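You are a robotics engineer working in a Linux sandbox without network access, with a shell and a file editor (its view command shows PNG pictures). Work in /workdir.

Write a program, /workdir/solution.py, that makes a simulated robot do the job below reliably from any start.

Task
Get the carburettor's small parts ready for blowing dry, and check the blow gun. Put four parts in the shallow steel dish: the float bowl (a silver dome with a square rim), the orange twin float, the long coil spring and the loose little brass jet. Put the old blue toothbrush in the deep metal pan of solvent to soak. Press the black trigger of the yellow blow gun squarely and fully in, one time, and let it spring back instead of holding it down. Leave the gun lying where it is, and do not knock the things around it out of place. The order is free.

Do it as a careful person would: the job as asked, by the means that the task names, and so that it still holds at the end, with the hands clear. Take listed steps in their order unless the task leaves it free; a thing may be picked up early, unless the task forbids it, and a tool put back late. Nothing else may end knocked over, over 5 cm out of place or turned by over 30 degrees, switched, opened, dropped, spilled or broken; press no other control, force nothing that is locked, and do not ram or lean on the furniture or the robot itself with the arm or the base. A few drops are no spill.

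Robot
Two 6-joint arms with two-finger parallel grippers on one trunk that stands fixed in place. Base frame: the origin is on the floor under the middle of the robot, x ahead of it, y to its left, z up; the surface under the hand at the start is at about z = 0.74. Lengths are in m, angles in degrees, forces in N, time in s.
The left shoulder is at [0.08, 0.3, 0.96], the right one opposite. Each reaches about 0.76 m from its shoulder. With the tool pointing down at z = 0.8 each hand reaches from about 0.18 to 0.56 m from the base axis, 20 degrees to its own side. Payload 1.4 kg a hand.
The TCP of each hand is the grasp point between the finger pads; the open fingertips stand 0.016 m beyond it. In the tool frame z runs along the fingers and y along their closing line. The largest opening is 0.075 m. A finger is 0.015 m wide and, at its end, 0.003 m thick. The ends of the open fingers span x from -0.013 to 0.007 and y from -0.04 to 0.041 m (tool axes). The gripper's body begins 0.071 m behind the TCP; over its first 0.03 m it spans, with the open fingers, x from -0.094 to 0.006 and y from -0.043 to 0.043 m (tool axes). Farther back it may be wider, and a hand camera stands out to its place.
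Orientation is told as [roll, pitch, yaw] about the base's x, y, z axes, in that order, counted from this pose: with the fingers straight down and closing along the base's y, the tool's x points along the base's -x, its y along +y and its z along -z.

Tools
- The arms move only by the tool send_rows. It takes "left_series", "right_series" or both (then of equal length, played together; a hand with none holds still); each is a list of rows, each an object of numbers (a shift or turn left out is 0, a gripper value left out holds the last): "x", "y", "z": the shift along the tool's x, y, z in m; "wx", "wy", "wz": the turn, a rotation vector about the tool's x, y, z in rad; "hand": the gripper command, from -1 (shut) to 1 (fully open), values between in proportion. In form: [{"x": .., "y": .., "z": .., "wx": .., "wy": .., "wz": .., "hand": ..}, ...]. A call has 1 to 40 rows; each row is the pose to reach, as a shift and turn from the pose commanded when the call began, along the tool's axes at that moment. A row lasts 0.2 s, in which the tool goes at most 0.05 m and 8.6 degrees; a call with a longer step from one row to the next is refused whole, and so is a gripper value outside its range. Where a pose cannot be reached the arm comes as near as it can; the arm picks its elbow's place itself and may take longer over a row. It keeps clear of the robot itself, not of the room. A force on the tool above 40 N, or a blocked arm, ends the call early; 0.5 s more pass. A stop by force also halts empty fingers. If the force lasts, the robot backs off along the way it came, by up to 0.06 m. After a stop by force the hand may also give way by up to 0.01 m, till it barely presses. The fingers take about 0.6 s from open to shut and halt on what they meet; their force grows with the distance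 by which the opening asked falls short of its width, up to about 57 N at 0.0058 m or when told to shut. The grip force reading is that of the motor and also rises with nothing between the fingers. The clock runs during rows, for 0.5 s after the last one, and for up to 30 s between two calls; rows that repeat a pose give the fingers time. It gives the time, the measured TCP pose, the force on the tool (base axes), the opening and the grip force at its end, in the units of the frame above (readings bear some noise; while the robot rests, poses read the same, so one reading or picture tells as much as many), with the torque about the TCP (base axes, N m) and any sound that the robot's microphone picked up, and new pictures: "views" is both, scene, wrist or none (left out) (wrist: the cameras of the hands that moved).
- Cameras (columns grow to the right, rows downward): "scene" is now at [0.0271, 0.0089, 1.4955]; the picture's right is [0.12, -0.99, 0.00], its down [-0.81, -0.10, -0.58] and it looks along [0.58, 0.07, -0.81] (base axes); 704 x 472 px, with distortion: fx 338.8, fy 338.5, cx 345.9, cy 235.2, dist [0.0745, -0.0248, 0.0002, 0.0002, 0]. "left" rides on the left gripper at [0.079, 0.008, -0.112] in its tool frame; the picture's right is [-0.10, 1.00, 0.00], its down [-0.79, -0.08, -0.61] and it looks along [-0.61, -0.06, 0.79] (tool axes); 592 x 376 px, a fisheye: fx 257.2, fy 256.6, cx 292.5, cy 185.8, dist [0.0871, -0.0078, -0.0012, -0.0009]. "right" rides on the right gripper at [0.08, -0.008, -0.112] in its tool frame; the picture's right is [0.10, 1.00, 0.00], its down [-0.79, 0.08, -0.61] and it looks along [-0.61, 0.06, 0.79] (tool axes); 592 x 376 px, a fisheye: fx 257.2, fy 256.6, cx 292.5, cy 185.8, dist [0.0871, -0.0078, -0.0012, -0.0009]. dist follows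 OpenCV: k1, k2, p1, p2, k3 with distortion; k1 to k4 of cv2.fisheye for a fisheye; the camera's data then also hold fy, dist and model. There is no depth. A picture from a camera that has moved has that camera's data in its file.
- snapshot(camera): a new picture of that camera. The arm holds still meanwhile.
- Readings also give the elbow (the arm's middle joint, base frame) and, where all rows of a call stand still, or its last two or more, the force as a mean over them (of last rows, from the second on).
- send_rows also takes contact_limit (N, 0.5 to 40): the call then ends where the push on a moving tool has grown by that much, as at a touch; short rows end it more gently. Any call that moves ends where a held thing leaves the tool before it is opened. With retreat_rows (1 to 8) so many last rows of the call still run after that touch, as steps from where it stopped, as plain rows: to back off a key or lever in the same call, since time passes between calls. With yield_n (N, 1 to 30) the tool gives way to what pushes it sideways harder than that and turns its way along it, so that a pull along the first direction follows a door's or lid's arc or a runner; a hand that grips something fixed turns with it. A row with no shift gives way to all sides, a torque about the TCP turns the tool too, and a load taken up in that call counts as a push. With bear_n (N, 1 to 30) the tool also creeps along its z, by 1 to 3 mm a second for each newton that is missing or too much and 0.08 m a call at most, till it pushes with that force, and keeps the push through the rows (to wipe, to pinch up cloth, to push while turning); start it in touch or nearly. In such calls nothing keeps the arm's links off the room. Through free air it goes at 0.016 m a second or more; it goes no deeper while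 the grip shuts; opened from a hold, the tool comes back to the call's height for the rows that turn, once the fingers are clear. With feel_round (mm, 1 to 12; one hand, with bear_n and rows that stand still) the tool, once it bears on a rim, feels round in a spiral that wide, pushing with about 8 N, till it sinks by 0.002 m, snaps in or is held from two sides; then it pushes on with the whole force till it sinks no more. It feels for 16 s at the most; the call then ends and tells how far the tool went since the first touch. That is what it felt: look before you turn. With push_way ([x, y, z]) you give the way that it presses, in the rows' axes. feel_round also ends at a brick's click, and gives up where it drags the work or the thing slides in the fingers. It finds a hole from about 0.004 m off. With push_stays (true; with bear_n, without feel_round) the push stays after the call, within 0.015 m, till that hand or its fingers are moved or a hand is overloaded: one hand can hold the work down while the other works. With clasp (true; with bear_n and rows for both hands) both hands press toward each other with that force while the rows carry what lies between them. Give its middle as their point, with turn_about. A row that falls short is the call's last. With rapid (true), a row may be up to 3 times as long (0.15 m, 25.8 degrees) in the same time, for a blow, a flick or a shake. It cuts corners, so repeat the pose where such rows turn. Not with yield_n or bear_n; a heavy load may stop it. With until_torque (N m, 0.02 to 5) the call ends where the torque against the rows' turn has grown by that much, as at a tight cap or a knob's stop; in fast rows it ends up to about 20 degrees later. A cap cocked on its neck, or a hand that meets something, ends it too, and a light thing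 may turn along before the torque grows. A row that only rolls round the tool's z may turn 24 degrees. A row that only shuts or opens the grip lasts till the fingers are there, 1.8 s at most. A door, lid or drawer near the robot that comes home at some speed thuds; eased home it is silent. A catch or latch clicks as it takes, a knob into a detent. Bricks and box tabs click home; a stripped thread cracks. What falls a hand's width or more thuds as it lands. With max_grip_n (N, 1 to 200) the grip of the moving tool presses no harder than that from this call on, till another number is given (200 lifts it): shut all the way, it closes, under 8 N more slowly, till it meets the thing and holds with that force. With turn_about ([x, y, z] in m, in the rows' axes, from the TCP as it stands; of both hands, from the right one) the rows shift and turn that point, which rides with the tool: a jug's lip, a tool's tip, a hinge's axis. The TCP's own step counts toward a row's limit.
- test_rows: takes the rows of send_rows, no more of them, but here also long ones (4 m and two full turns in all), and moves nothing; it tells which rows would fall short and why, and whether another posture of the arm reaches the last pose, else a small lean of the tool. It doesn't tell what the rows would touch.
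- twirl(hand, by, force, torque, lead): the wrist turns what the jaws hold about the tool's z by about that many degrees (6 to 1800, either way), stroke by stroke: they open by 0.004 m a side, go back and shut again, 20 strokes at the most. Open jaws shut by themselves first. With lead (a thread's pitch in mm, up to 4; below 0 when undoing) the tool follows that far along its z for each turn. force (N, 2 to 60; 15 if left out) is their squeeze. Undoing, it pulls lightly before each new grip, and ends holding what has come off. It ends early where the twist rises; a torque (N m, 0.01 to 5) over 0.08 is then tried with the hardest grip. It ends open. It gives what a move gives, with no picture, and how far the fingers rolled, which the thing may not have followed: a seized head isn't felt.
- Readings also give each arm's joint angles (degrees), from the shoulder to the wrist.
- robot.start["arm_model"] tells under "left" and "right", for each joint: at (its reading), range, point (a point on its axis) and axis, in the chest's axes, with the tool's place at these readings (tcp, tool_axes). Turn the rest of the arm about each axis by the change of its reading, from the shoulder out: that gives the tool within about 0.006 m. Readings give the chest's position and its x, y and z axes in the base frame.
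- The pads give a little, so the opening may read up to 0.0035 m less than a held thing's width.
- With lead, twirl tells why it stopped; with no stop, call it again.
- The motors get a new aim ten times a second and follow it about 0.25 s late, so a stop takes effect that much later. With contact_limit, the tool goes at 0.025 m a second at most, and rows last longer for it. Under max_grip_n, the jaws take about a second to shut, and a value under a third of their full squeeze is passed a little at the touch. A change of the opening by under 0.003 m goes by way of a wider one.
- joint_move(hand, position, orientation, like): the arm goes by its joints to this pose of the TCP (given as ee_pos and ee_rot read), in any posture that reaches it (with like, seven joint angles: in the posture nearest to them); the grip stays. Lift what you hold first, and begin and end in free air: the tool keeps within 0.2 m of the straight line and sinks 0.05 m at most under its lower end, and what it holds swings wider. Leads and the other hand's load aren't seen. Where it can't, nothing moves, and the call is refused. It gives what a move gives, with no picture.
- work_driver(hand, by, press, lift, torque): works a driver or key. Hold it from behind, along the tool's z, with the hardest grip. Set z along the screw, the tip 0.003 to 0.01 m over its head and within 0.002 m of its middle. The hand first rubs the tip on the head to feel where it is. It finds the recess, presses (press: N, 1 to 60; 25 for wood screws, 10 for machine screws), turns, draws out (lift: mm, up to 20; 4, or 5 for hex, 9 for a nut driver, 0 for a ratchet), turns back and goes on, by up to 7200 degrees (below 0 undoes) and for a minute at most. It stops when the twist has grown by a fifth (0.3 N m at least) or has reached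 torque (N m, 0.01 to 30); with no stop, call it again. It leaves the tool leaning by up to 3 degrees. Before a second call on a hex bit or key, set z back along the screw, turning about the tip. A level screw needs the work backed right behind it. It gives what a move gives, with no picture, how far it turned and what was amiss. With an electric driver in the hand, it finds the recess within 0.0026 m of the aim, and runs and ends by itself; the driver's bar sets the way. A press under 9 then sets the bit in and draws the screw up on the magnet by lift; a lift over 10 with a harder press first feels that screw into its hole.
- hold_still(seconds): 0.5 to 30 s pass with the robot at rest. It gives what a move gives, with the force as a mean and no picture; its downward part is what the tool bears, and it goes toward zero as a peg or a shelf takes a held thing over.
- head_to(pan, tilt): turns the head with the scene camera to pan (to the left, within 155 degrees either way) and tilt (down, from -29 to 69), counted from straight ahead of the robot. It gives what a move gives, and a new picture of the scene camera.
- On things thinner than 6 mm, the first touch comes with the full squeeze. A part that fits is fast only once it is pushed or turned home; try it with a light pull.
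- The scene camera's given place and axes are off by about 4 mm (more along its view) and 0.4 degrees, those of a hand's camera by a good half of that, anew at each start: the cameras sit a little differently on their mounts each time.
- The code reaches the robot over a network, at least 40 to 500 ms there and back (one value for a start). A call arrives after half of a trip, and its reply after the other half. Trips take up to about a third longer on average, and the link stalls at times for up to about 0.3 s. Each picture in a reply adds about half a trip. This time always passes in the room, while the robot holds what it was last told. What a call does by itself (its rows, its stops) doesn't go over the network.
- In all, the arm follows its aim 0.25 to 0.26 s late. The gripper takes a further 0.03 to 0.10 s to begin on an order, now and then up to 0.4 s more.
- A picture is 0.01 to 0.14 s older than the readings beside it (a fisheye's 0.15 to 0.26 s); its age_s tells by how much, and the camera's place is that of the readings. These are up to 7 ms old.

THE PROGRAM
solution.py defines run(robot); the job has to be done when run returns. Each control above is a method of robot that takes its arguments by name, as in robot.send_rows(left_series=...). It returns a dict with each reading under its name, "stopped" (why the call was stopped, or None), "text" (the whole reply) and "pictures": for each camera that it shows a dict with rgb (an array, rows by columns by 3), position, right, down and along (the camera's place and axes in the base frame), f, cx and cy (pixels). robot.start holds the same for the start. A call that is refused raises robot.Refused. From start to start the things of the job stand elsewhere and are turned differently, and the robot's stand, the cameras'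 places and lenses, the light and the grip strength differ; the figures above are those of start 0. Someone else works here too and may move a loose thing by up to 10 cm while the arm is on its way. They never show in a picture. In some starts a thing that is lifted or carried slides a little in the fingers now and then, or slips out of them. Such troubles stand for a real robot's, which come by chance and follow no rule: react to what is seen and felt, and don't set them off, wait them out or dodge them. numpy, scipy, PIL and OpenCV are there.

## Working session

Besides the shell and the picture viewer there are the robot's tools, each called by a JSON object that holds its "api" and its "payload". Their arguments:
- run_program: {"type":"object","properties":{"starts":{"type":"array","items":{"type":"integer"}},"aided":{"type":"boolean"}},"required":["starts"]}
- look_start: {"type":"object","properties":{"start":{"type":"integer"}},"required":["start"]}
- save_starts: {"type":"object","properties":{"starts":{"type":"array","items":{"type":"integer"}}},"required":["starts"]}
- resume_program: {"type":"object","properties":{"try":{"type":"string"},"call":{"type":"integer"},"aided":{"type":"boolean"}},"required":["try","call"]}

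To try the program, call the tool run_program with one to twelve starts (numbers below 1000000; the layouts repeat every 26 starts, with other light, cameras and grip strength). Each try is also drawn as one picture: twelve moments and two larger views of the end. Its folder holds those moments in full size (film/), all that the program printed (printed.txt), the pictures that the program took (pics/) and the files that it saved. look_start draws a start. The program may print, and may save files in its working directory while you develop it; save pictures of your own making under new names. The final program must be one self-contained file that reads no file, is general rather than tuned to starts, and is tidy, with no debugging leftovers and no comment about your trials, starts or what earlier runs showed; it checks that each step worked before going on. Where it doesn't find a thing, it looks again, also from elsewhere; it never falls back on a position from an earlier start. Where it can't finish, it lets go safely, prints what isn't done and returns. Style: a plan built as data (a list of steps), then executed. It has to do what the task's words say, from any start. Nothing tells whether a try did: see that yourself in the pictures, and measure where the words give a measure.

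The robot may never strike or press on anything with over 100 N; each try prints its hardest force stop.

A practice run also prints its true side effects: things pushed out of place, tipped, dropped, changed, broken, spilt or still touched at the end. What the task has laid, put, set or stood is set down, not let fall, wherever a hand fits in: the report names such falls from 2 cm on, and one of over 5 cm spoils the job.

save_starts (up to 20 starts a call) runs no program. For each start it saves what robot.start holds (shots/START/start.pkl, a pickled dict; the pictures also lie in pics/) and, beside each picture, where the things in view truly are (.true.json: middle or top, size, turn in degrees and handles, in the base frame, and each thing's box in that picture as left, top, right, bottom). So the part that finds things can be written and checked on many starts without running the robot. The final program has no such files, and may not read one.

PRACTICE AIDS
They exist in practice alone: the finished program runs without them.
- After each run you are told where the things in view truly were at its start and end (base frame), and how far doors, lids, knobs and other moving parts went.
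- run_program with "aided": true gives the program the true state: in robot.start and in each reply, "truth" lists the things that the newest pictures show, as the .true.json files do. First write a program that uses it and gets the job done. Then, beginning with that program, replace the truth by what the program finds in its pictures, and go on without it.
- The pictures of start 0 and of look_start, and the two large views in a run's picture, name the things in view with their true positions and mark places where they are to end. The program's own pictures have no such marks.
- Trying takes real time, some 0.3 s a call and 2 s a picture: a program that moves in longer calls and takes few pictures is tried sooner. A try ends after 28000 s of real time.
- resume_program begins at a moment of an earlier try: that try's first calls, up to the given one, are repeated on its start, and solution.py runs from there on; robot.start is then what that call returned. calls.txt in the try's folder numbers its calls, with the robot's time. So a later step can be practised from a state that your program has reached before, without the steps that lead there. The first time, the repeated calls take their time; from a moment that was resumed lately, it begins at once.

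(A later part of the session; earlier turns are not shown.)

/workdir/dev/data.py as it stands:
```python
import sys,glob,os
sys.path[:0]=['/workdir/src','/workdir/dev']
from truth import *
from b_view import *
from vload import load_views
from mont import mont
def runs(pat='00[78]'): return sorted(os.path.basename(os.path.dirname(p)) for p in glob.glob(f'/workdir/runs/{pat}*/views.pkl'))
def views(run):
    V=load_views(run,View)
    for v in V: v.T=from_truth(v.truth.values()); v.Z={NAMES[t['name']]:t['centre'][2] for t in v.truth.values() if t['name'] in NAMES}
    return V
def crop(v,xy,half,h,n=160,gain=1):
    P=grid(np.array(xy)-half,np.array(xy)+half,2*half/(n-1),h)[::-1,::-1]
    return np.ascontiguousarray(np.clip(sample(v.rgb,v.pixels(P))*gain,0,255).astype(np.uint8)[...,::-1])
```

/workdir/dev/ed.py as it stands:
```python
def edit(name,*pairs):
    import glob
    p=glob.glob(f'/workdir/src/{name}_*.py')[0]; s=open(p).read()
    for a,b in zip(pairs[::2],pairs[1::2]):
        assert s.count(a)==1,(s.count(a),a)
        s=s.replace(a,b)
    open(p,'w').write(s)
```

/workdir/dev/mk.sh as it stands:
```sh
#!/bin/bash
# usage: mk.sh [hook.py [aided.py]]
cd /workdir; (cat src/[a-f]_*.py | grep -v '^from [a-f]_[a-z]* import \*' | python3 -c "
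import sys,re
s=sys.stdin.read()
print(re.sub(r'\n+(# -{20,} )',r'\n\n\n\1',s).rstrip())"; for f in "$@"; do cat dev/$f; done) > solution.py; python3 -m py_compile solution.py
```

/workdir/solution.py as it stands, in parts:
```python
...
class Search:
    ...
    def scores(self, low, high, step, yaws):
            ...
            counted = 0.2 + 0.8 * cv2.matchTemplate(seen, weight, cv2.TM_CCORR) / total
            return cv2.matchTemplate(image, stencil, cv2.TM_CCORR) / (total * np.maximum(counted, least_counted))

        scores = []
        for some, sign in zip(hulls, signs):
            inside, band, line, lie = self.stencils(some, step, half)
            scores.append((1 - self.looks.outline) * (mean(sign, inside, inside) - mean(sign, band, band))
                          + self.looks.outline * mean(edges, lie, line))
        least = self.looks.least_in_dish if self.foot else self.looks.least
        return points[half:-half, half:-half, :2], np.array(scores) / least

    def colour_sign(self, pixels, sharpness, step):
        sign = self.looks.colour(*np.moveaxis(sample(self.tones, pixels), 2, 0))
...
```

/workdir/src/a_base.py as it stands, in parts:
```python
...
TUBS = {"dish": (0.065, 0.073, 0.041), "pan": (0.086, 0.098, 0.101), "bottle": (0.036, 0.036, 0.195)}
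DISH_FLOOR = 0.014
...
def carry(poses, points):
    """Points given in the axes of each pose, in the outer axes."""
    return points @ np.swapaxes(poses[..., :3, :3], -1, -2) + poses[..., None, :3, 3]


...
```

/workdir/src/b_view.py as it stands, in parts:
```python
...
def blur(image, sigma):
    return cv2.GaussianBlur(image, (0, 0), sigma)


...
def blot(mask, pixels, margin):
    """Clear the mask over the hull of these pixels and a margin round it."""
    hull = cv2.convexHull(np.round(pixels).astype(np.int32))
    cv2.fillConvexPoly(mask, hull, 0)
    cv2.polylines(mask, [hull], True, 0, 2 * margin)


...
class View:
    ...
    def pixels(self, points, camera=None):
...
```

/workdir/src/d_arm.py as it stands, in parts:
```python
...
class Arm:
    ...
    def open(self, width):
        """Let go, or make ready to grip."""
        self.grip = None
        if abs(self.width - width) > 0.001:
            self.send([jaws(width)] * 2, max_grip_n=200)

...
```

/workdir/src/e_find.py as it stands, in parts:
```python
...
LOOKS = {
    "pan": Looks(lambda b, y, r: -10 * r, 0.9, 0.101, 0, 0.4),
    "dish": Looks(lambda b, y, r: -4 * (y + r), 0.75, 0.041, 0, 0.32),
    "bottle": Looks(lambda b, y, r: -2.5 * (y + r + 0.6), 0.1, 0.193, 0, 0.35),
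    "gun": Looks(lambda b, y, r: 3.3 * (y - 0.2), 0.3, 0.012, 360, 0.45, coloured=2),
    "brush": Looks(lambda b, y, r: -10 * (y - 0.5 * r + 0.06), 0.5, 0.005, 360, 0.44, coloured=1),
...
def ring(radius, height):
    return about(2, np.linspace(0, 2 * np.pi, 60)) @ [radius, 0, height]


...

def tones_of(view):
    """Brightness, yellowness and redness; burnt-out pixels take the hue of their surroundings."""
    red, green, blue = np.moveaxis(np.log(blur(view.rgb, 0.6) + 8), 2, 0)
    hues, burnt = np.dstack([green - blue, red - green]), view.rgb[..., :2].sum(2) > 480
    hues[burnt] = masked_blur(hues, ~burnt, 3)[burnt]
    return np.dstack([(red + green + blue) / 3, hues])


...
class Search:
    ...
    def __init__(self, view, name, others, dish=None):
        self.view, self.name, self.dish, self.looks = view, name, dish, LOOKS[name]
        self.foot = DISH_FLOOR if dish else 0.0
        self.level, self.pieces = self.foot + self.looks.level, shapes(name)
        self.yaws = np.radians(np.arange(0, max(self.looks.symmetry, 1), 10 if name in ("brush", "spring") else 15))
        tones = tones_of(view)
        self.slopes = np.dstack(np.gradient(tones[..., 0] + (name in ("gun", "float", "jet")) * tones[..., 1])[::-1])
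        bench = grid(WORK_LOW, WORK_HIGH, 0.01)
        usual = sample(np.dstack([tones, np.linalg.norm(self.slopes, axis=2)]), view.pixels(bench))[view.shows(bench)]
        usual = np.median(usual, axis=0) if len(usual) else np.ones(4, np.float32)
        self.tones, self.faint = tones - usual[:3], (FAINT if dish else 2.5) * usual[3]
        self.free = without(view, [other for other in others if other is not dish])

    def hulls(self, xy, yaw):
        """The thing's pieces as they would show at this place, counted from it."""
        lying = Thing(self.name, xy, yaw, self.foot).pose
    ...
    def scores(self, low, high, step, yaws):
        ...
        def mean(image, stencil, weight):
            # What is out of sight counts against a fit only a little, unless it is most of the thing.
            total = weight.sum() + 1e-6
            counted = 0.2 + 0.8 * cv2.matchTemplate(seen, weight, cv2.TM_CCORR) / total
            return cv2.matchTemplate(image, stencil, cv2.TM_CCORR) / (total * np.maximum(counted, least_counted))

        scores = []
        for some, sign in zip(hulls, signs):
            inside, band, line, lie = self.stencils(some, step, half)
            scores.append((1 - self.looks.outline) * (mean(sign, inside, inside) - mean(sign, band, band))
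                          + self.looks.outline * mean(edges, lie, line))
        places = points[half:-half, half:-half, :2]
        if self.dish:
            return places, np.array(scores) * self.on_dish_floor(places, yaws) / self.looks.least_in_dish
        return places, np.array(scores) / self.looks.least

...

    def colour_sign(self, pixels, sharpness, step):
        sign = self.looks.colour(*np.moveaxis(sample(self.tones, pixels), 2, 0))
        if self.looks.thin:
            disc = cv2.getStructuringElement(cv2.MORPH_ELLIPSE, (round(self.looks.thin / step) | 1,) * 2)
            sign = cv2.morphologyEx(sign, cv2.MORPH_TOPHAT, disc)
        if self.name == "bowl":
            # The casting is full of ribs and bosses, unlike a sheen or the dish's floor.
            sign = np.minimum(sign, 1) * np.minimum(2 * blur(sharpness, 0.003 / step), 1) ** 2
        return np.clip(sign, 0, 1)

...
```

View /workdir/tmp/m.png

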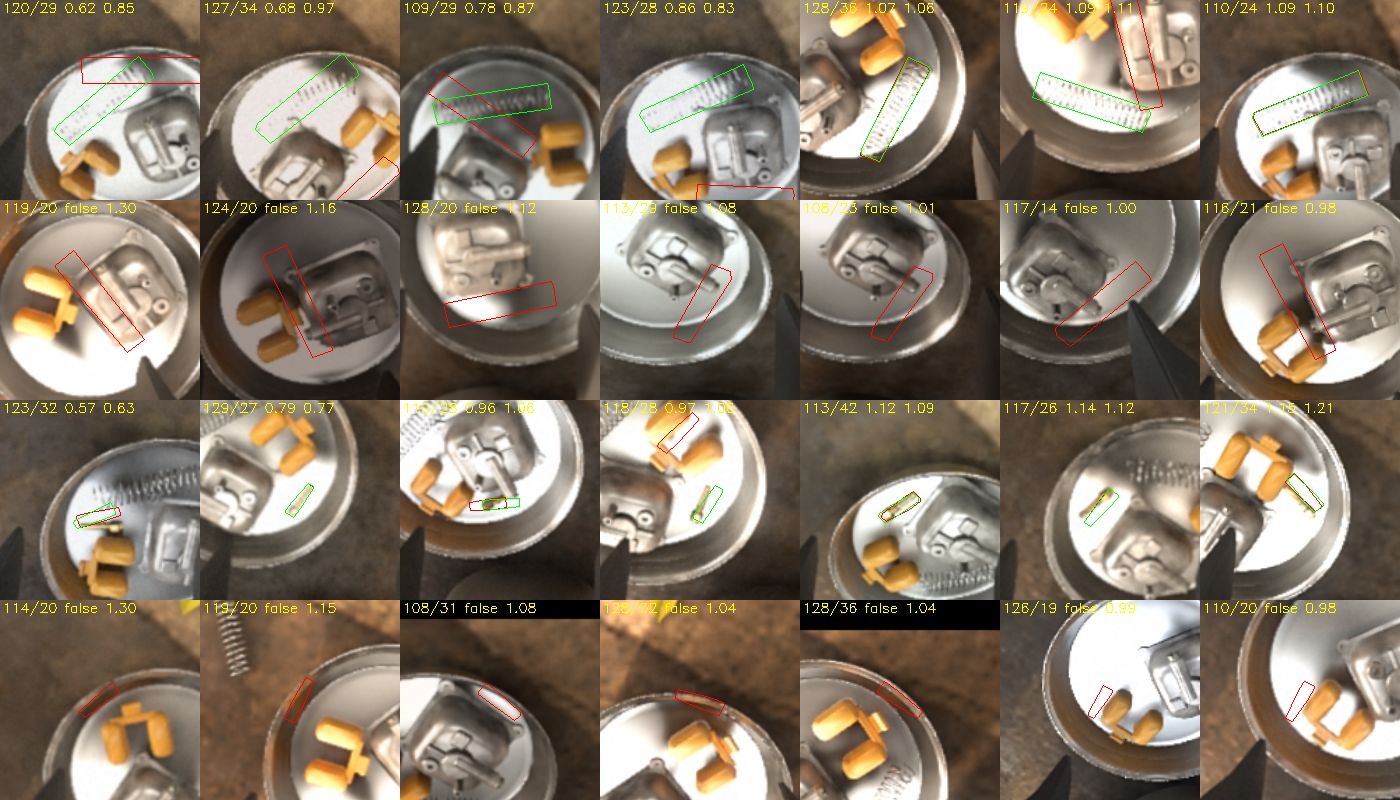

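```bash
cd /workdir/dev; export OMP_NUM_THREADS=1 OPENBLAS_NUM_THREADS=1; python3 - <<'E'
from ed import edit
s=open('/workdir/src/e_find.py').read()
a=s.index('        places = points[half:-half'); b=s.index('    def colour_sign')
edit('e',s[a:b],'''        least = self.looks.least_in_dish if self.foot else self.looks.least
        return points[half:-half, half:-half, :2], np.array(scores) / least

''',
'''def tones_of(view):
    """Brightness, yellowness and redness; burnt-out pixels take the hue of their surroundings."""
''','''def dish_floor(view, dish):
    """A mask of the pixels that show the dish's floor."""
    floor, rim, height = TUBS["dish"]
    masks = np.ones((2, *view.mask.shape), np.float32)
    for mask, edge in zip(masks, (ring(floor - 0.003, DISH_FLOOR + 0.005), ring(rim - 0.005, height))):
        blot(mask, view.pixels(carry(dish.pose, edge)), 0)
    return 1 - masks.max(0)


def tones_of(view, burnt_out=240):
    """Brightness, yellowness and redness; burnt-out pixels take the hue of their surroundings."""
''',
'''view.rgb[..., :2].sum(2) > 480''','''view.rgb[..., :2].mean(2) > burnt_out''',
'''        self.view, self.name, self.dish, self.looks = view, name, dish, LOOKS[name]
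''','''        self.view, self.name, self.looks = view, name, LOOKS[name]
''',
'''        tones = tones_of(view)
''','''        tones = tones_of(view, np.inf) if dish else tones_of(view)
''',
'''if other is not dish])
''','''if other is not dish])
        if dish:
            self.free *= dish_floor(view, dish)
''')
E
for f in 1.5 0.8; do echo $f; FAINT=$f python3 f6.py; done
```

```text
1.5
bowl 24 same [1.19 1.36 1.66] d [2.65 5.96 7.  ] best d [2.64 6.31 9.14] false [0. 0. 0.]
float 24 same [1.33 1.67 2.16] d [3.75 7.23 9.01] best d [3.71 7.16 9.12] false [0.11 0.19 0.22]
spring 24 same [0.77 0.94 1.41] d [ 6.51 16.57 20.52] best d [ 8.03 37.46 84.29] false [0.89 1.01 1.09]
jet 23 same [0.34 1.16 1.6 ] d [ 2.47  6.67 18.34] best d [  2.48   6.88 101.54] false [0.48 0.66 0.79]
0.8
bowl 24 same [1.21 1.37 1.66] d [2.5  6.4  8.54] best d [2.55 6.5  8.54] false [0. 0. 0.]
float 24 same [1.41 1.74 2.22] d [3.78 7.18 9.01] best d [3.81 7.22 9.11] false [0.21 0.24 0.26]
spring 24 same [0.84 1.14 1.43] d [ 6.31 13.66 17.64] best d [ 8.17 38.66 84.26] false [1.03 1.22 1.3 ]
jet 23 same [0.37 1.21 1.66] d [ 2.47  6.64 18.34] best d [  2.53   6.68 101.39] false [0.53 0.7  0.84]
```

View /workdir/tmp/m.png

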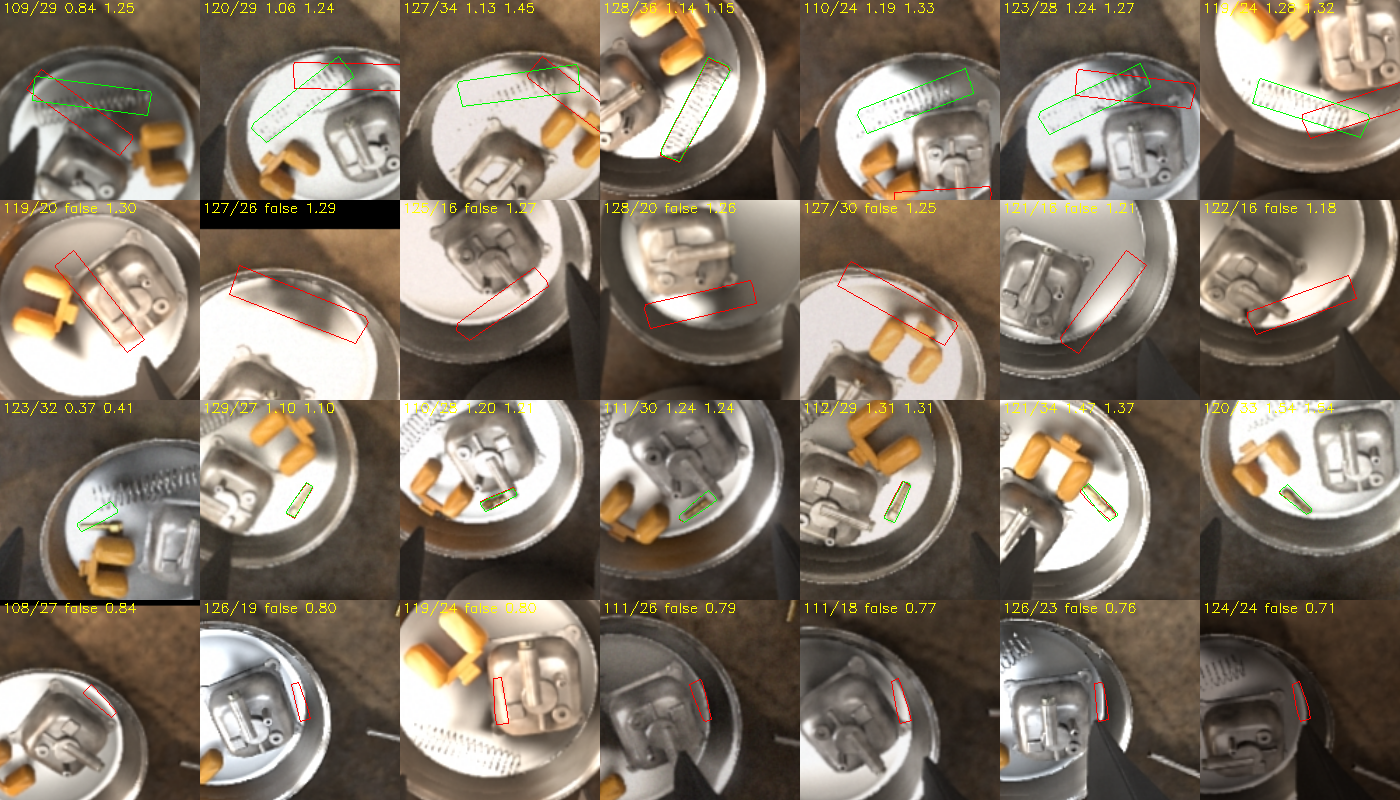

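```bash
cd /workdir/dev; export OMP_NUM_THREADS=1 OPENBLAS_NUM_THREADS=1; python3 f4.py spring; python3 - <<'E'
from ed import edit
edit('e','''        self.slopes = np.dstack(np.gradient(tones[..., 0] + (name in ("gun", "float", "jet")) * tones[..., 1])[::-1])
''','''        shade = tones[..., 0] + (name in ("gun", "float", "jet")) * tones[..., 1]
        self.slopes = np.dstack(np.gradient(shade - blur(shade, HP) if name == "spring" else shade)[::-1])
''','''(0.2 * colour + coils for''','''(0.2 * (not self.foot) * colour + coils for''',"import os; ","import os; HP=float(os.environ.get('HP',2)); ")
E
for h in 1.5 2.5; do HP=$h python3 f4.py spring; for f in  0.5 1.5 0.9; do echo $h $f; HP=$h FAINT=$f python3 f6.py | grep spring; done; done
```

```text
far 28 score [1.18 1.31 1.57 1.85] along [0.9 2.4 4.6] across [0.5 1.  1.6] false [0.47 0.75 0.95]
close 67 score [0.85 1.25 1.54 1.79] along [ 2.4  5.7 10. ] across [0.6 1.5 2.1] false [0.4  0.66 0.74]
far 28 score [1.66 1.7  2.   2.08] along [1.  2.3 3.4] across [0.6 1.1 1.7] false [0.45 0.78 0.89]
close 67 score [1.3  1.54 1.87 2.01] along [2.2 5.3 8.5] across [0.6 1.5 2. ] false [0.34 0.57 0.77]
1.5 0.5
spring 24 same [1.2  1.34 1.6 ] d [ 5.09  9.91 16.09] best d [ 5.6  15.27 25.71] false [0.83 1.02 1.33]
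1.5 1.5
spring 24 same [0.8  1.09 1.63] d [ 4.95  8.94 22.96] best d [ 4.69 12.38 23.81] false [0.62 0.78 0.91]
1.5 0.9
spring 24 same [0.98 1.33 1.76] d [ 4.44  8.59 14.5 ] best d [ 5.54 12.69 20.96] false [0.71 0.91 1.13]
far 28 score [1.53 1.54 1.86 2.02] along [0.9 2.6 4. ] across [0.6 1.1 1.7] false [0.45 0.73 0.97]
close 67 score [1.1  1.44 1.79 1.96] along [2.6 5.4 6.9] across [0.7 1.4 2.1] false [0.35 0.65 0.78]
2.5 0.5
spring 24 same [1.09 1.21 1.54] d [ 4.69 14.22 17.04] best d [ 6.66 19.27 34.18] false [0.89 1.03 1.38]
2.5 1.5
Still running in the background as job /tmp/bash_jobs.1000/ee9f16f90b78 (pid 4949).
```

```bash
kill -- -$(cat /tmp/bash_jobs.1000/ee9f16f90b78/pid); cd /workdir/dev; export OMP_NUM_THREADS=1 OPENBLAS_NUM_THREADS=1; python3 - <<'E'
from ed import edit
edit('e',"import os; HP=float(os.environ.get('HP',2)); FAINT=float(os.environ.get('FAINT',1.5))\n","","blur(shade, HP)","blur(shade, 1.5)","FAINT if dish","1.2 if dish","180, 0.27, 0.24)","180, 0.29, 0.25)")
E
cat p4.py | head -30; sed -n '/^def find/,/^def litter/p' ../src/e_find.py; cd ..; dev/mk.sh hook.py; cp solution.py tmp/sol_014.py
```

```text
import sys,time; sys.path[:0]=['/workdir/src','/workdir/dev']
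from truth import *
import c_plan
from c_plan import *
class FA:
    def __init__(s,side): s.side=side; s.mount=pose([.079,0,-.112],np.eye(3))
    def joints_for(s,p): return inverse(s.side,p)
A=[FA('left'),FA('right')]
def desc(g):
    x=-g.tool[:3,0]; y=g.tool[:3,1]
    return f"x{g.tool[0,3]*1000:.0f} a{np.degrees(np.arctan2(-y[0],y[1])):.0f}{np.degrees(g.askew):+.0f} l{np.degrees(np.arcsin(x[2])):.0f}"
if __name__=='__main__':
    print([(s,truth(s)['pan'].xy.tolist()) for s in range(26) if truth(s)['pan'].xy[0]>.71])
    for s in (4,9):
        W=truth(s); oth=[W['pan'],W['dish']]; R=[]
        for a in A:
            for g in grips('brush'):
                if g.askew: continue
                c,w=way_into_pan(W['pan'],oth,a,g)
                if w is not None:
                    P=w[0]@np.linalg.inv(g.tool); R.append((round(np.degrees(np.arcsin(-P[2,0]))),round(float(c),1),a.side,desc(g),round(np.degrees(np.arctan2(P[2,1],P[2,2]))),round(float(clearance(w[:1],hand_balls(.022),oth)[0]),3)))
        for sl in sorted({r[0] for r in R}): print(s,sorted(r for r in R if r[0]==sl)[:3])
def find(view, old, others, dish=None):
    """The thing as the view shows it near its old place, or else None; it is also sought in a given dish."""
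    search = Search(view, old.name, [other for other in others if not old.holds(other)])
    found = search.candidates(old.xy - NEAR, old.xy + NEAR)
    if dish:
        within = Search(view, old.name, others, dish)
        found += within.candidates(dish.xy - TUBS["dish"][0], dish.xy + TUBS["dish"][0])
        search = within if old.foot else search
    best = max((thing for thing in found if thing.score > 1), key=attrgetter("score"), default=None)
    if old.score or search.foot:
        same = search.refined(old.xy, old.yaw + np.linspace(-0.3, 0.3, 5))
        if same.score > max(EXPECTED, 0.8 * best.score if best else 0):
            # A glimpse of a rim is enough to confirm a vessel's place, but not to correct it.
            return old if old.name in TUBS and same.score < 1 else same
    return best or (old if old.score and old.foot else None)


def litter_spots(view, things):
```

{"api": "run_program", "payload": {"starts": [124,127,128,119,17,130,131,132]}}

```text
start 124: the program ran to its end; ended at 340 s after 126 calls; force stops 0; side effects: none; picture: runs/014_start124/film.png
truly, at the start (base frame, m): float bowl middle [0.378, -0.224, 0.76], turned -135.0 degrees; steel parts dish middle [0.45, -0.08, 0.761], turned -90.0 degrees; twin float middle [0.621, -0.257, 0.749], turned -22.0 degrees; slide spring middle [0.272, -0.217, 0.748], turned -92.0 degrees; main jet middle [0.346, 0.03, 0.743], turned -90.0 degrees; old toothbrush middle [0.601, 0.18, 0.748], turned 143.0 degrees; wash pan middle [0.639, -0.041, 0.791], turned 1.0 degrees; blow gun trigger middle [0.414, 0.138, 0.75], turned to -0.0 degrees (shut 0.0, open 18.0); fallen leaf middle [0.255, -0.158, 0.742], turned -125.0 degrees; fallen leaf middle [0.32,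 -0.07, 0.742], turned 153.0 degrees; blow gun middle [0.4, 0.119, 0.75], turned -91.0 degrees; vice jaw middle [0.21, 0.53, 0.81], slid to 0.0 (shut 0.0, open 0.08); vice screw bar middle [0.135, 0.53, 0.786], turned to 0.0 degrees (shut 0.0, open 200.0); sweet wrapper middle [0.533, -0.241, 0.74], its own corners [[0.511, -0.244, 0.74], [0.549, -0.255, 0.74], [0.554, -0.238, 0.74], [0.516, -0.226, 0.74]], 100% lying open
truly, at the end (base frame, m): float bowl middle [0.439, -0.057, 0.774], turned 120.0 degrees; steel parts dish middle [0.45, -0.08, 0.761], turned -90.0 degrees; twin float middle [0.481, -0.092, 0.763], turned -30.0 degrees; slide spring middle [0.443, -0.117, 0.762], turned 165.0 degrees; main jet middle [0.402, -0.076, 0.757], turned 15.0 degrees; old toothbrush middle [0.642, -0.043, 0.791], turned 122.0 degrees; wash pan middle [0.639, -0.041, 0.791], turned 1.0 degrees; blow gun trigger middle [0.415, 0.141, 0.75], turned to -0.0 degrees (shut 0.0, open 18.0); vice jaw middle [0.21, 0.53, 0.81], slid to 0.0 (shut 0.0, open 0.08); fallen leaf middle [0.255, -0.158, 0.742], turned -125.0 degrees; blow gun middle [0.401, 0.122, 0.75], turned -91.0 degrees; sweet wrapper middle [0.533, -0.241, 0.74], its own corners [[0.511, -0.244, 0.74], [0.549, -0.255, 0.74], [0.554, -0.238, 0.74], [0.516, -0.226, 0.74]], 100% lying open
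truly, parts that move: blow gun trigger turns from 0 (shut) to 18 (open) degrees: -0 at the start, -0 to -0 on the way, -0 at the end; vice jaw slides from 0 (shut) to 80 (open) mm: 0 at the start, 0 to 0 on the way, 0 at the end; vice screw bar turns from 0 (shut) to 200 (open) degrees: 0 at the start, 0 to 0 on the way, 0 at the end
While trying to put the float bowl in the dish: the bowl is not where it was.
All done.

start 127: the program ran to its end; ended at 427 s after 168 calls; force stops 0; side effects: none; picture: runs/014_start127/film.png
truly, at the start (base frame, m): float bowl middle [0.444, -0.227, 0.76], turned -131.0 degrees; steel parts dish middle [0.45, -0.08, 0.761], turned -90.0 degrees; twin float middle [0.58, -0.259, 0.749], turned -95.0 degrees; slide spring middle [0.341, -0.197, 0.748], turned 91.0 degrees; main jet middle [0.346, 0.03, 0.743], turned -90.0 degrees; old toothbrush middle [0.702, 0.207, 0.748], turned -150.0 degrees; wash pan middle [0.746, -0.068, 0.791], turned -77.0 degrees; blow gun trigger middle [0.414, 0.138, 0.75], turned to -0.0 degrees (shut 0.0, open 18.0); blow gun middle [0.4, 0.119, 0.75], turned -91.0 degrees; vice jaw middle [0.21, 0.53, 0.81], slid to 0.0 (shut 0.0, open 0.08); vice screw bar middle [0.135, 0.53, 0.786], turned to 0.0 degrees (shut 0.0, open 200.0); fallen leaf middle [0.255, -0.158, 0.742], turned -125.0 degrees
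truly, at the end (base frame, m): float bowl middle [0.438, -0.059, 0.774], turned -150.0 degrees; steel parts dish middle [0.45, -0.08, 0.761], turned -90.0 degrees; twin float middle [0.477, -0.102, 0.763], turned -151.0 degrees; slide spring middle [0.43, -0.113, 0.762], turned -30.0 degrees; main jet middle [0.493, -0.062, 0.757], turned -61.0 degrees; old toothbrush middle [0.743, -0.071, 0.788], turned 26.0 degrees; wash pan middle [0.746, -0.068, 0.791], turned -77.0 degrees; blow gun trigger middle [0.416, 0.141, 0.75], turned to -0.0 degrees (shut 0.0, open 18.0); vice jaw middle [0.21, 0.53, 0.81], slid to 0.0 (shut 0.0, open 0.08); fallen leaf middle [0.255, -0.158, 0.742], turned -125.0 degrees; blow gun middle [0.401, 0.122, 0.75], turned -91.0 degrees; pebble middle [0.512, -0.253, 0.742], turned -40.0 degrees; sweet wrapper middle [0.533, -0.241, 0.74], its own corners [[0.511, -0.244, 0.74], [0.549, -0.255, 0.74], [0.554, -0.238, 0.74], [0.516, -0.226, 0.74]], 100% lying open
truly, parts that move: blow gun trigger turns from 0 (shut) to 18 (open) degrees: -0 at the start, -0 to -0 on the way, -0 at the end; vice jaw slides from 0 (shut) to 80 (open) mm: 0 at the start, 0 to 0 on the way, 0 at the end; vice screw bar turns from 0 (shut) to 200 (open) degrees: 0 at the start, 0 to 0 on the way, 0 at the end
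While trying to put the float bowl in the dish: the bowl is not in the fingers.
While trying to put the float bowl in the dish: the right arm was stopped: stopped in row 1 (right hand): the held thing left the tool; the commanded pose is now the measured one.
All done.

start 128: the program ran to its end; ended at 418 s after 150 calls; force stops 0; side effects: none; picture: runs/014_start128/film.png
truly, at the start (base frame, m): float bowl middle [0.32, -0.23, 0.76], turned -90.0 degrees; steel parts dish middle [0.35, -0.08, 0.761], turned -90.0 degrees; twin float middle [0.48, -0.196, 0.749], turned -90.0 degrees; slide spring middle [0.24, -0.16, 0.748], turned 0.0 degrees; main jet middle [0.246, 0.03, 0.743], turned -90.0 degrees; old toothbrush middle [0.5, 0.2, 0.748], turned 0.0 degrees; wash pan middle [0.55, -0.02, 0.791], turned -90.0 degrees; blow gun trigger middle [0.314, 0.138, 0.75], turned to -0.0 degrees (shut 0.0, open 18.0); fallen leaf middle [0.22, -0.07, 0.742], turned 153.0 degrees; fallen leaf middle [0.155, -0.158, 0.742], turned -125.0 degrees; blow gun middle [0.3, 0.119, 0.75], turned -91.0 degrees; sweet wrapper middle [0.433, -0.241, 0.74], its own corners [[0.411, -0.244, 0.74], [0.449, -0.255, 0.74], [0.455, -0.238, 0.74], [0.416, -0.226, 0.74]], 100% lying open; vice jaw middle [0.11, 0.53, 0.81], slid to 0.0 (shut 0.0, open 0.08); vice screw bar middle [0.035, 0.53, 0.786], turned to 0.0 degrees (shut 0.0, open 200.0)
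truly, at the end (base frame, m): float bowl middle [0.34, -0.059, 0.774], turned 121.0 degrees; steel parts dish middle [0.35, -0.08, 0.761], turned -90.0 degrees; twin float middle [0.383, -0.103, 0.763], turned 121.0 degrees; slide spring middle [0.342, -0.115, 0.762], turned 150.0 degrees; main jet middle [0.392, -0.061, 0.757], turned 88.0 degrees; old toothbrush middle [0.549, -0.023, 0.791], turned 51.0 degrees; wash pan middle [0.55, -0.02, 0.791], turned -90.0 degrees; blow gun trigger middle [0.315, 0.141, 0.75], turned to -0.0 degrees (shut 0.0, open 18.0); vice jaw middle [0.11, 0.53, 0.81], slid to 0.0 (shut 0.0, open 0.08); vice screw bar middle [0.035, 0.53, 0.786], turned to 0.0 degrees (shut 0.0, open 200.0); pebble middle [0.412, -0.253, 0.742], turned -40.0 degrees; blow gun middle [0.3, 0.121, 0.75], turned -91.0 degrees; sweet wrapper middle [0.433, -0.241, 0.74], its own corners [[0.411, -0.244, 0.74], [0.449, -0.255, 0.74], [0.455, -0.238, 0.74], [0.416, -0.226, 0.74]], 100% lying open; fallen leaf middle [0.22, -0.07, 0.742], turned 153.0 degrees
truly, parts that move: blow gun trigger turns from 0 (shut) to 18 (open) degrees: -0 at the start, -0 to -0 on the way, -0 at the end; vice jaw slides from 0 (shut) to 80 (open) mm: 0 at the start, 0 to 0 on the way, 0 at the end; vice screw bar turns from 0 (shut) to 200 (open) degrees: 0 at the start, 0 to 0 on the way, 0 at the end
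While trying to put the jet in the dish: the jet sits oddly in the fingers.
All done.

start 119: the program ran to its end; ended at 411 s after 136 calls; force stops 0; side effects: none; picture: runs/014_start119/film.png
truly, at the start (base frame, m): float bowl middle [0.37, -0.18, 0.76], turned -90.0 degrees; steel parts dish middle [0.4, -0.03, 0.761], turned -90.0 degrees; twin float middle [0.53, -0.146, 0.749], turned -90.0 degrees; slide spring middle [0.29, -0.11, 0.748], turned 0.0 degrees; main jet middle [0.296, 0.08, 0.743], turned -90.0 degrees; old toothbrush middle [0.55, 0.25, 0.748], turned 0.0 degrees; wash pan middle [0.6, 0.03, 0.791], turned -90.0 degrees; blow gun trigger middle [0.364, 0.188, 0.75], turned to -0.0 degrees (shut 0.0, open 18.0); pebble middle [0.462, -0.203, 0.742], turned -40.0 degrees; sweet wrapper middle [0.483, -0.191, 0.74], its own corners [[0.461, -0.194, 0.74], [0.499, -0.205, 0.74], [0.505, -0.188, 0.74], [0.466, -0.176, 0.74]], 100% lying open; fallen leaf middle [0.205, -0.108, 0.742], turned -125.0 degrees; blow gun middle [0.35, 0.169, 0.75], turned -91.0 degrees; fallen leaf middle [0.27, -0.02, 0.742], turned 153.0 degrees
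truly, at the end (base frame, m): float bowl middle [0.388, -0.008, 0.774], turned -150.0 degrees; steel parts dish middle [0.402, -0.029, 0.761], turned -89.0 degrees; twin float middle [0.427, -0.052, 0.763], turned 147.0 degrees; slide spring middle [0.392, -0.065, 0.762], turned 150.0 degrees; main jet middle [0.441, -0.007, 0.757], turned 39.0 degrees; old toothbrush middle [0.596, 0.037, 0.79], turned -122.0 degrees; wash pan middle [0.6, 0.03, 0.791], turned -90.0 degrees; blow gun trigger middle [0.363, 0.191, 0.75], turned to -0.0 degrees (shut 0.0, open 18.0); vice jaw middle [0.16, 0.58, 0.81], slid to 0.0 (shut 0.0, open 0.08); blow gun middle [0.348, 0.172, 0.75], turned -93.0 degrees; fallen leaf middle [0.205, -0.108, 0.742], turned -125.0 degrees; pebble middle [0.462, -0.203, 0.742], turned -40.0 degrees; sweet wrapper middle [0.483, -0.191, 0.74], its own corners [[0.461, -0.194, 0.74], [0.499, -0.205, 0.74], [0.505, -0.188, 0.74], [0.466, -0.176, 0.74]], 100% lying open
truly, parts that move: blow gun trigger turns from 0 (shut) to 18 (open) degrees: -0 at the start, -0 to -0 on the way, -0 at the end; vice jaw slides from 0 (shut) to 80 (open) mm: 0 at the start, 0 to 0 on the way, 0 at the end; vice screw bar turns from 0 (shut) to 200 (open) degrees: 0 at the start, 0 to 0 on the way, 0 at the end
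All done.

start 17: the program ran to its end; ended at 327 s after 124 calls; force stops 0; side effects: none; picture: runs/014_start17/film.png
truly, at the start (base frame, m): float bowl middle [0.302, -0.229, 0.76], turned -119.0 degrees; steel parts dish middle [0.4, -0.08, 0.761], turned -90.0 degrees; twin float middle [0.585, -0.161, 0.749], turned -44.0 degrees; slide spring middle [0.207, -0.231, 0.748], turned 10.0 degrees; main jet middle [0.296, 0.03, 0.743], turned -90.0 degrees; old toothbrush middle [0.513, 0.234, 0.748], turned 174.0 degrees; wash pan middle [0.629, 0.01, 0.791], turned 24.0 degrees; blow gun trigger middle [0.364, 0.138, 0.75], turned to -0.0 degrees (shut 0.0, open 18.0); pebble middle [0.462, -0.253, 0.742], turned -40.0 degrees; sweet wrapper middle [0.483, -0.241, 0.74], its own corners [[0.461, -0.244, 0.74], [0.499, -0.255, 0.74], [0.505, -0.238, 0.74], [0.466, -0.226, 0.74]], 100% lying open; blow gun middle [0.35, 0.119, 0.75], turned -91.0 degrees; fallen leaf middle [0.205, -0.158, 0.742], turned -125.0 degrees; fallen leaf middle [0.27, -0.07, 0.742], turned 153.0 degrees; vice jaw middle [0.16, 0.53, 0.81], slid to 0.0 (shut 0.0, open 0.08); bottle cap middle [0.82, 0.2, 0.933], turned -90.0 degrees; solvent bottle middle [0.82, 0.2, 0.839], turned -90.0 degrees
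truly, at the end (base frame, m): float bowl middle [0.39, -0.06, 0.774], turned -60.0 degrees; steel parts dish middle [0.4, -0.08, 0.761], turned -90.0 degrees; twin float middle [0.428, -0.102, 0.763], turned -150.0 degrees; slide spring middle [0.383, -0.113, 0.762], turned -30.0 degrees; main jet middle [0.438, -0.059, 0.757], turned -164.0 degrees; old toothbrush middle [0.632, 0.01, 0.788], turned 179.0 degrees; wash pan middle [0.629, 0.01, 0.791], turned 25.0 degrees; blow gun trigger middle [0.365, 0.143, 0.75], turned to -0.0 degrees (shut 0.0, open 18.0); vice jaw middle [0.16, 0.53, 0.81], slid to 0.0 (shut 0.0, open 0.08); fallen leaf middle [0.205, -0.158, 0.742], turned -125.0 degrees; blow gun middle [0.35, 0.124, 0.75], turned -93.0 degrees; sweet wrapper middle [0.483, -0.241, 0.74], its own corners [[0.461, -0.244, 0.74], [0.499, -0.255, 0.74], [0.505, -0.238, 0.74], [0.466, -0.226, 0.74]], 100% lying open; fallen leaf middle [0.27, -0.07, 0.742], turned 153.0 degrees
truly, parts that move: blow gun trigger turns from 0 (shut) to 18 (open) degrees: -0 at the start, -0 to -0 on the way, -0 at the end; vice jaw slides from 0 (shut) to 80 (open) mm: 0 at the start, 0 to 0 on the way, 0 at the end; vice screw bar turns from 0 (shut) to 200 (open) degrees: 0 at the start, 0 to 0 on the way, 0 at the end
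All done.

start 130: the program ran to its end; ended at 388 s after 148 calls; force stops 0; side effects: none; picture: runs/014_start130/film.png
truly, at the start (base frame, m): float bowl middle [0.35, -0.236, 0.76], turned 43.0 degrees; steel parts dish middle [0.45, -0.08, 0.761], turned -90.0 degrees; twin float middle [0.714, -0.186, 0.749], turned 4.0 degrees; slide spring middle [0.325, -0.146, 0.748], turned -166.0 degrees; main jet middle [0.346, 0.03, 0.743], turned -90.0 degrees; old toothbrush middle [0.635, 0.193, 0.748], turned -163.0 degrees; wash pan middle [0.692, 0.003, 0.791], turned 138.0 degrees; blow gun trigger middle [0.414, 0.138, 0.75], turned to -0.0 degrees (shut 0.0, open 18.0); fallen leaf middle [0.255, -0.158, 0.742], turned -125.0 degrees; fallen leaf middle [0.32, -0.07, 0.742], turned 153.0 degrees; vice jaw middle [0.21, 0.53, 0.81], slid to 0.0 (shut 0.0, open 0.08); blow gun middle [0.4, 0.119, 0.75], turned -91.0 degrees; vice screw bar middle [0.135, 0.53, 0.786], turned to 0.0 degrees (shut 0.0, open 200.0); sweet wrapper middle [0.533, -0.241, 0.74], its own corners [[0.511, -0.244, 0.74], [0.549, -0.255, 0.74], [0.555, -0.238, 0.74], [0.516, -0.226, 0.74]], 100% lying open
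truly, at the end (base frame, m): float bowl middle [0.47, -0.088, 0.774], turned -31.0 degrees; steel parts dish middle [0.45, -0.08, 0.761], turned -90.0 degrees; twin float middle [0.443, -0.047, 0.763], turned 143.0 degrees; slide spring middle [0.413, -0.088, 0.762], turned -75.0 degrees; main jet middle [0.449, -0.126, 0.757], turned -104.0 degrees; old toothbrush middle [0.692, -0.001, 0.788], turned 114.0 degrees; wash pan middle [0.692, 0.003, 0.791], turned 138.0 degrees; blow gun trigger middle [0.415, 0.141, 0.75], turned to -0.0 degrees (shut 0.0, open 18.0); vice jaw middle [0.21, 0.53, 0.81], slid to 0.0 (shut 0.0, open 0.08); fallen leaf middle [0.255, -0.158, 0.742], turned -125.0 degrees; blow gun middle [0.401, 0.121, 0.75], turned -91.0 degrees; sweet wrapper middle [0.533, -0.241, 0.74], its own corners [[0.511, -0.244, 0.74], [0.549, -0.255, 0.74], [0.555, -0.238, 0.74], [0.516, -0.226, 0.74]], 100% lying open; fallen leaf middle [0.32, -0.07, 0.742], turned 153.0 degrees
truly, parts that move: blow gun trigger turns from 0 (shut) to 18 (open) degrees: -0 at the start, -0 to -0 on the way, -0 at the end; vice jaw slides from 0 (shut) to 80 (open) mm: 0 at the start, 0 to 0 on the way, 0 at the end; vice screw bar turns from 0 (shut) to 200 (open) degrees: 0 at the start, 0 to 0 on the way, 0 at the end
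All done.

start 131: the program ran to its end; ended at 360 s after 129 calls; force stops 0; side effects: none; picture: runs/014_start131/film.png
truly, at the start (base frame, m): float bowl middle [0.42, -0.23, 0.76], turned -90.0 degrees; steel parts dish middle [0.45, -0.08, 0.761], turned -90.0 degrees; twin float middle [0.58, -0.197, 0.749], turned -90.0 degrees; slide spring middle [0.34, -0.16, 0.748], turned 0.0 degrees; main jet middle [0.346, 0.03, 0.743], turned -90.0 degrees; old toothbrush middle [0.6, 0.2, 0.748], turned 0.0 degrees; wash pan middle [0.65, -0.02, 0.791], turned -90.0 degrees; blow gun trigger middle [0.414, 0.138, 0.75], turned to -0.0 degrees (shut 0.0, open 18.0); blow gun middle [0.4, 0.119, 0.75], turned -91.0 degrees; vice jaw middle [0.21, 0.53, 0.81], slid to 0.0 (shut 0.0, open 0.08); vice screw bar middle [0.135, 0.53, 0.786], turned to 0.0 degrees (shut 0.0, open 200.0); fallen leaf middle [0.255, -0.158, 0.742], turned -125.0 degrees
truly, at the end (base frame, m): float bowl middle [0.444, -0.056, 0.774], turned -149.0 degrees; steel parts dish middle [0.45, -0.08, 0.761], turned -90.0 degrees; twin float middle [0.485, -0.094, 0.763], turned 147.0 degrees; slide spring middle [0.437, -0.118, 0.762], turned -16.0 degrees; main jet middle [0.401, -0.081, 0.757], turned 15.0 degrees; old toothbrush middle [0.645, -0.02, 0.789], turned 41.0 degrees; wash pan middle [0.65, -0.02, 0.791], turned -90.0 degrees; blow gun trigger middle [0.415, 0.14, 0.75], turned to -0.0 degrees (shut 0.0, open 18.0); vice jaw middle [0.21, 0.53, 0.81], slid to 0.0 (shut 0.0, open 0.08); fallen leaf middle [0.255, -0.158, 0.742], turned -125.0 degrees; blow gun middle [0.4, 0.121, 0.75], turned -92.0 degrees; pebble middle [0.512, -0.253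, 0.742], turned -40.0 degrees; sweet wrapper middle [0.533, -0.241, 0.74], its own corners [[0.511, -0.244, 0.74], [0.549, -0.255, 0.74], [0.554, -0.238, 0.74], [0.516, -0.226, 0.74]], 100% lying open
truly, parts that move: blow gun trigger turns from 0 (shut) to 18 (open) degrees: -0 at the start, -0 to -0 on the way, -0 at the end; vice jaw slides from 0 (shut) to 80 (open) mm: 0 at the start, 0 to 0 on the way, 0 at the end; vice screw bar turns from 0 (shut) to 200 (open) degrees: 0 at the start, 0 to 0 on the way, 0 at the end
All done.

start 132: the program ran to its end; ended at 400 s after 130 calls; force stops 0; side effects: none; picture: runs/014_start132/film.png
truly, at the start (base frame, m): float bowl middle [0.22, -0.173, 0.76], turned 138.0 degrees; steel parts dish middle [0.35, 0.02, 0.761], turned -90.0 degrees; twin float middle [0.51, -0.225, 0.749], turned -32.0 degrees; slide spring middle [0.224, -0.073, 0.748], turned -14.0 degrees; main jet middle [0.246, 0.13, 0.743], turned -90.0 degrees; old toothbrush middle [0.406, 0.27, 0.748], turned 98.0 degrees; wash pan middle [0.59, 0.149, 0.791], turned -3.0 degrees; blow gun trigger middle [0.314, 0.238, 0.75], turned to -0.0 degrees (shut 0.0, open 18.0); pebble middle [0.412, -0.153, 0.742], turned -40.0 degrees; sweet wrapper middle [0.433, -0.141, 0.74], its own corners [[0.411, -0.144, 0.74], [0.449, -0.155, 0.74], [0.455, -0.138, 0.74], [0.416, -0.126, 0.74]], 100% lying open; fallen leaf middle [0.22, 0.03, 0.742], turned 153.0 degrees; blow gun middle [0.3, 0.219, 0.75], turned -91.0 degrees
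truly, at the end (base frame, m): float bowl middle [0.365, -0.003, 0.774], turned -60.0 degrees; steel parts dish middle [0.354, 0.019, 0.761], turned -89.0 degrees; twin float middle [0.368, 0.05, 0.763], turned 56.0 degrees; slide spring middle [0.323, 0.028, 0.762], turned 60.0 degrees; main jet middle [0.405, 0.016, 0.757], turned -175.0 degrees; old toothbrush middle [0.587, 0.141, 0.791], turned 140.0 degrees; wash pan middle [0.59, 0.149, 0.791], turned -3.0 degrees; blow gun trigger middle [0.314, 0.239, 0.75], turned to -0.0 degrees (shut 0.0, open 18.0); vice jaw middle [0.11, 0.63, 0.81], slid to 0.0 (shut 0.0, open 0.08); blow gun middle [0.299, 0.22, 0.75], turned -92.0 degrees; vice screw bar middle [0.035, 0.63, 0.786], turned to 0.0 degrees (shut 0.0, open 200.0); pebble middle [0.412, -0.153, 0.742], turned -40.0 degrees; sweet wrapper middle [0.433, -0.141, 0.74], its own corners [[0.411, -0.144, 0.74], [0.449, -0.155, 0.74], [0.455, -0.138, 0.74], [0.416, -0.126, 0.74]], 100% lying open
truly, parts that move: blow gun trigger turns from 0 (shut) to 18 (open) degrees: -0 at the start, -0 to -0 on the way, -0 at the end; vice jaw slides from 0 (shut) to 80 (open) mm: 0 at the start, 0 to 0 on the way, 0 at the end; vice screw bar turns from 0 (shut) to 200 (open) degrees: 0 at the start, 0 to 0 on the way, 0 at the end
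All done.
```

```bash
cd /workdir; python3 dev/sm.py 014
```

```text
119 #sur #tri g0l click@21 #too g0l #bow g0r #twi g1r #spr g3l #jet g5r #cle <All done.>
124 #sur #tri g0l click@18 #too g3l L9:unmatched #bow g0r L12:NO-bowl <the bowl is not where it was.> L13:bowl(s1.89,101mm) #twi g1r #spr g1r #jet g3r L29:jet(s0.99,1mm) #cle <All done.>
127 #sur L6:NO-spring L7:NO-spring L8:spring(s1.99,79mm) #tri g0l click@28 #too ginfN g9l g4l #bow g0r <the bowl is not in the fingers.> <the right arm was stopped: stopped in row 1 (right hand): the held thing left the tool; the commanded pose is now the measured one.> g0r #twi g4r #spr g5r #jet g2r #cle <All done.>
128 #sur #tri g0l click@21 #too g0l #bow g0r #twi g1r #spr g9l #jet g5l <the jet sits oddly in the fingers.> g3l #cle <All done.>
130 #sur #tri g0l click@18 #too g7l g5l g7l L13:unmatched #bow g0r #twi g2r #spr g1r #jet g2r #cle <All done.>
131 #sur #tri g0l click@20 #too g3l #bow g0r #twi g2r #spr g2r #jet g3r g3r #cle <All done.>
132 #sur #tri g0l click@18 #too g1l #bow g2r #twi g1r L18:dish(s1.11,4mm) #spr g3l #jet g6r #cle <All done.>
17 #sur #tri g0l click@18 #too g2l #bow g0r #twi g4r #spr g6r #jet g3r #cle <All done.>
```

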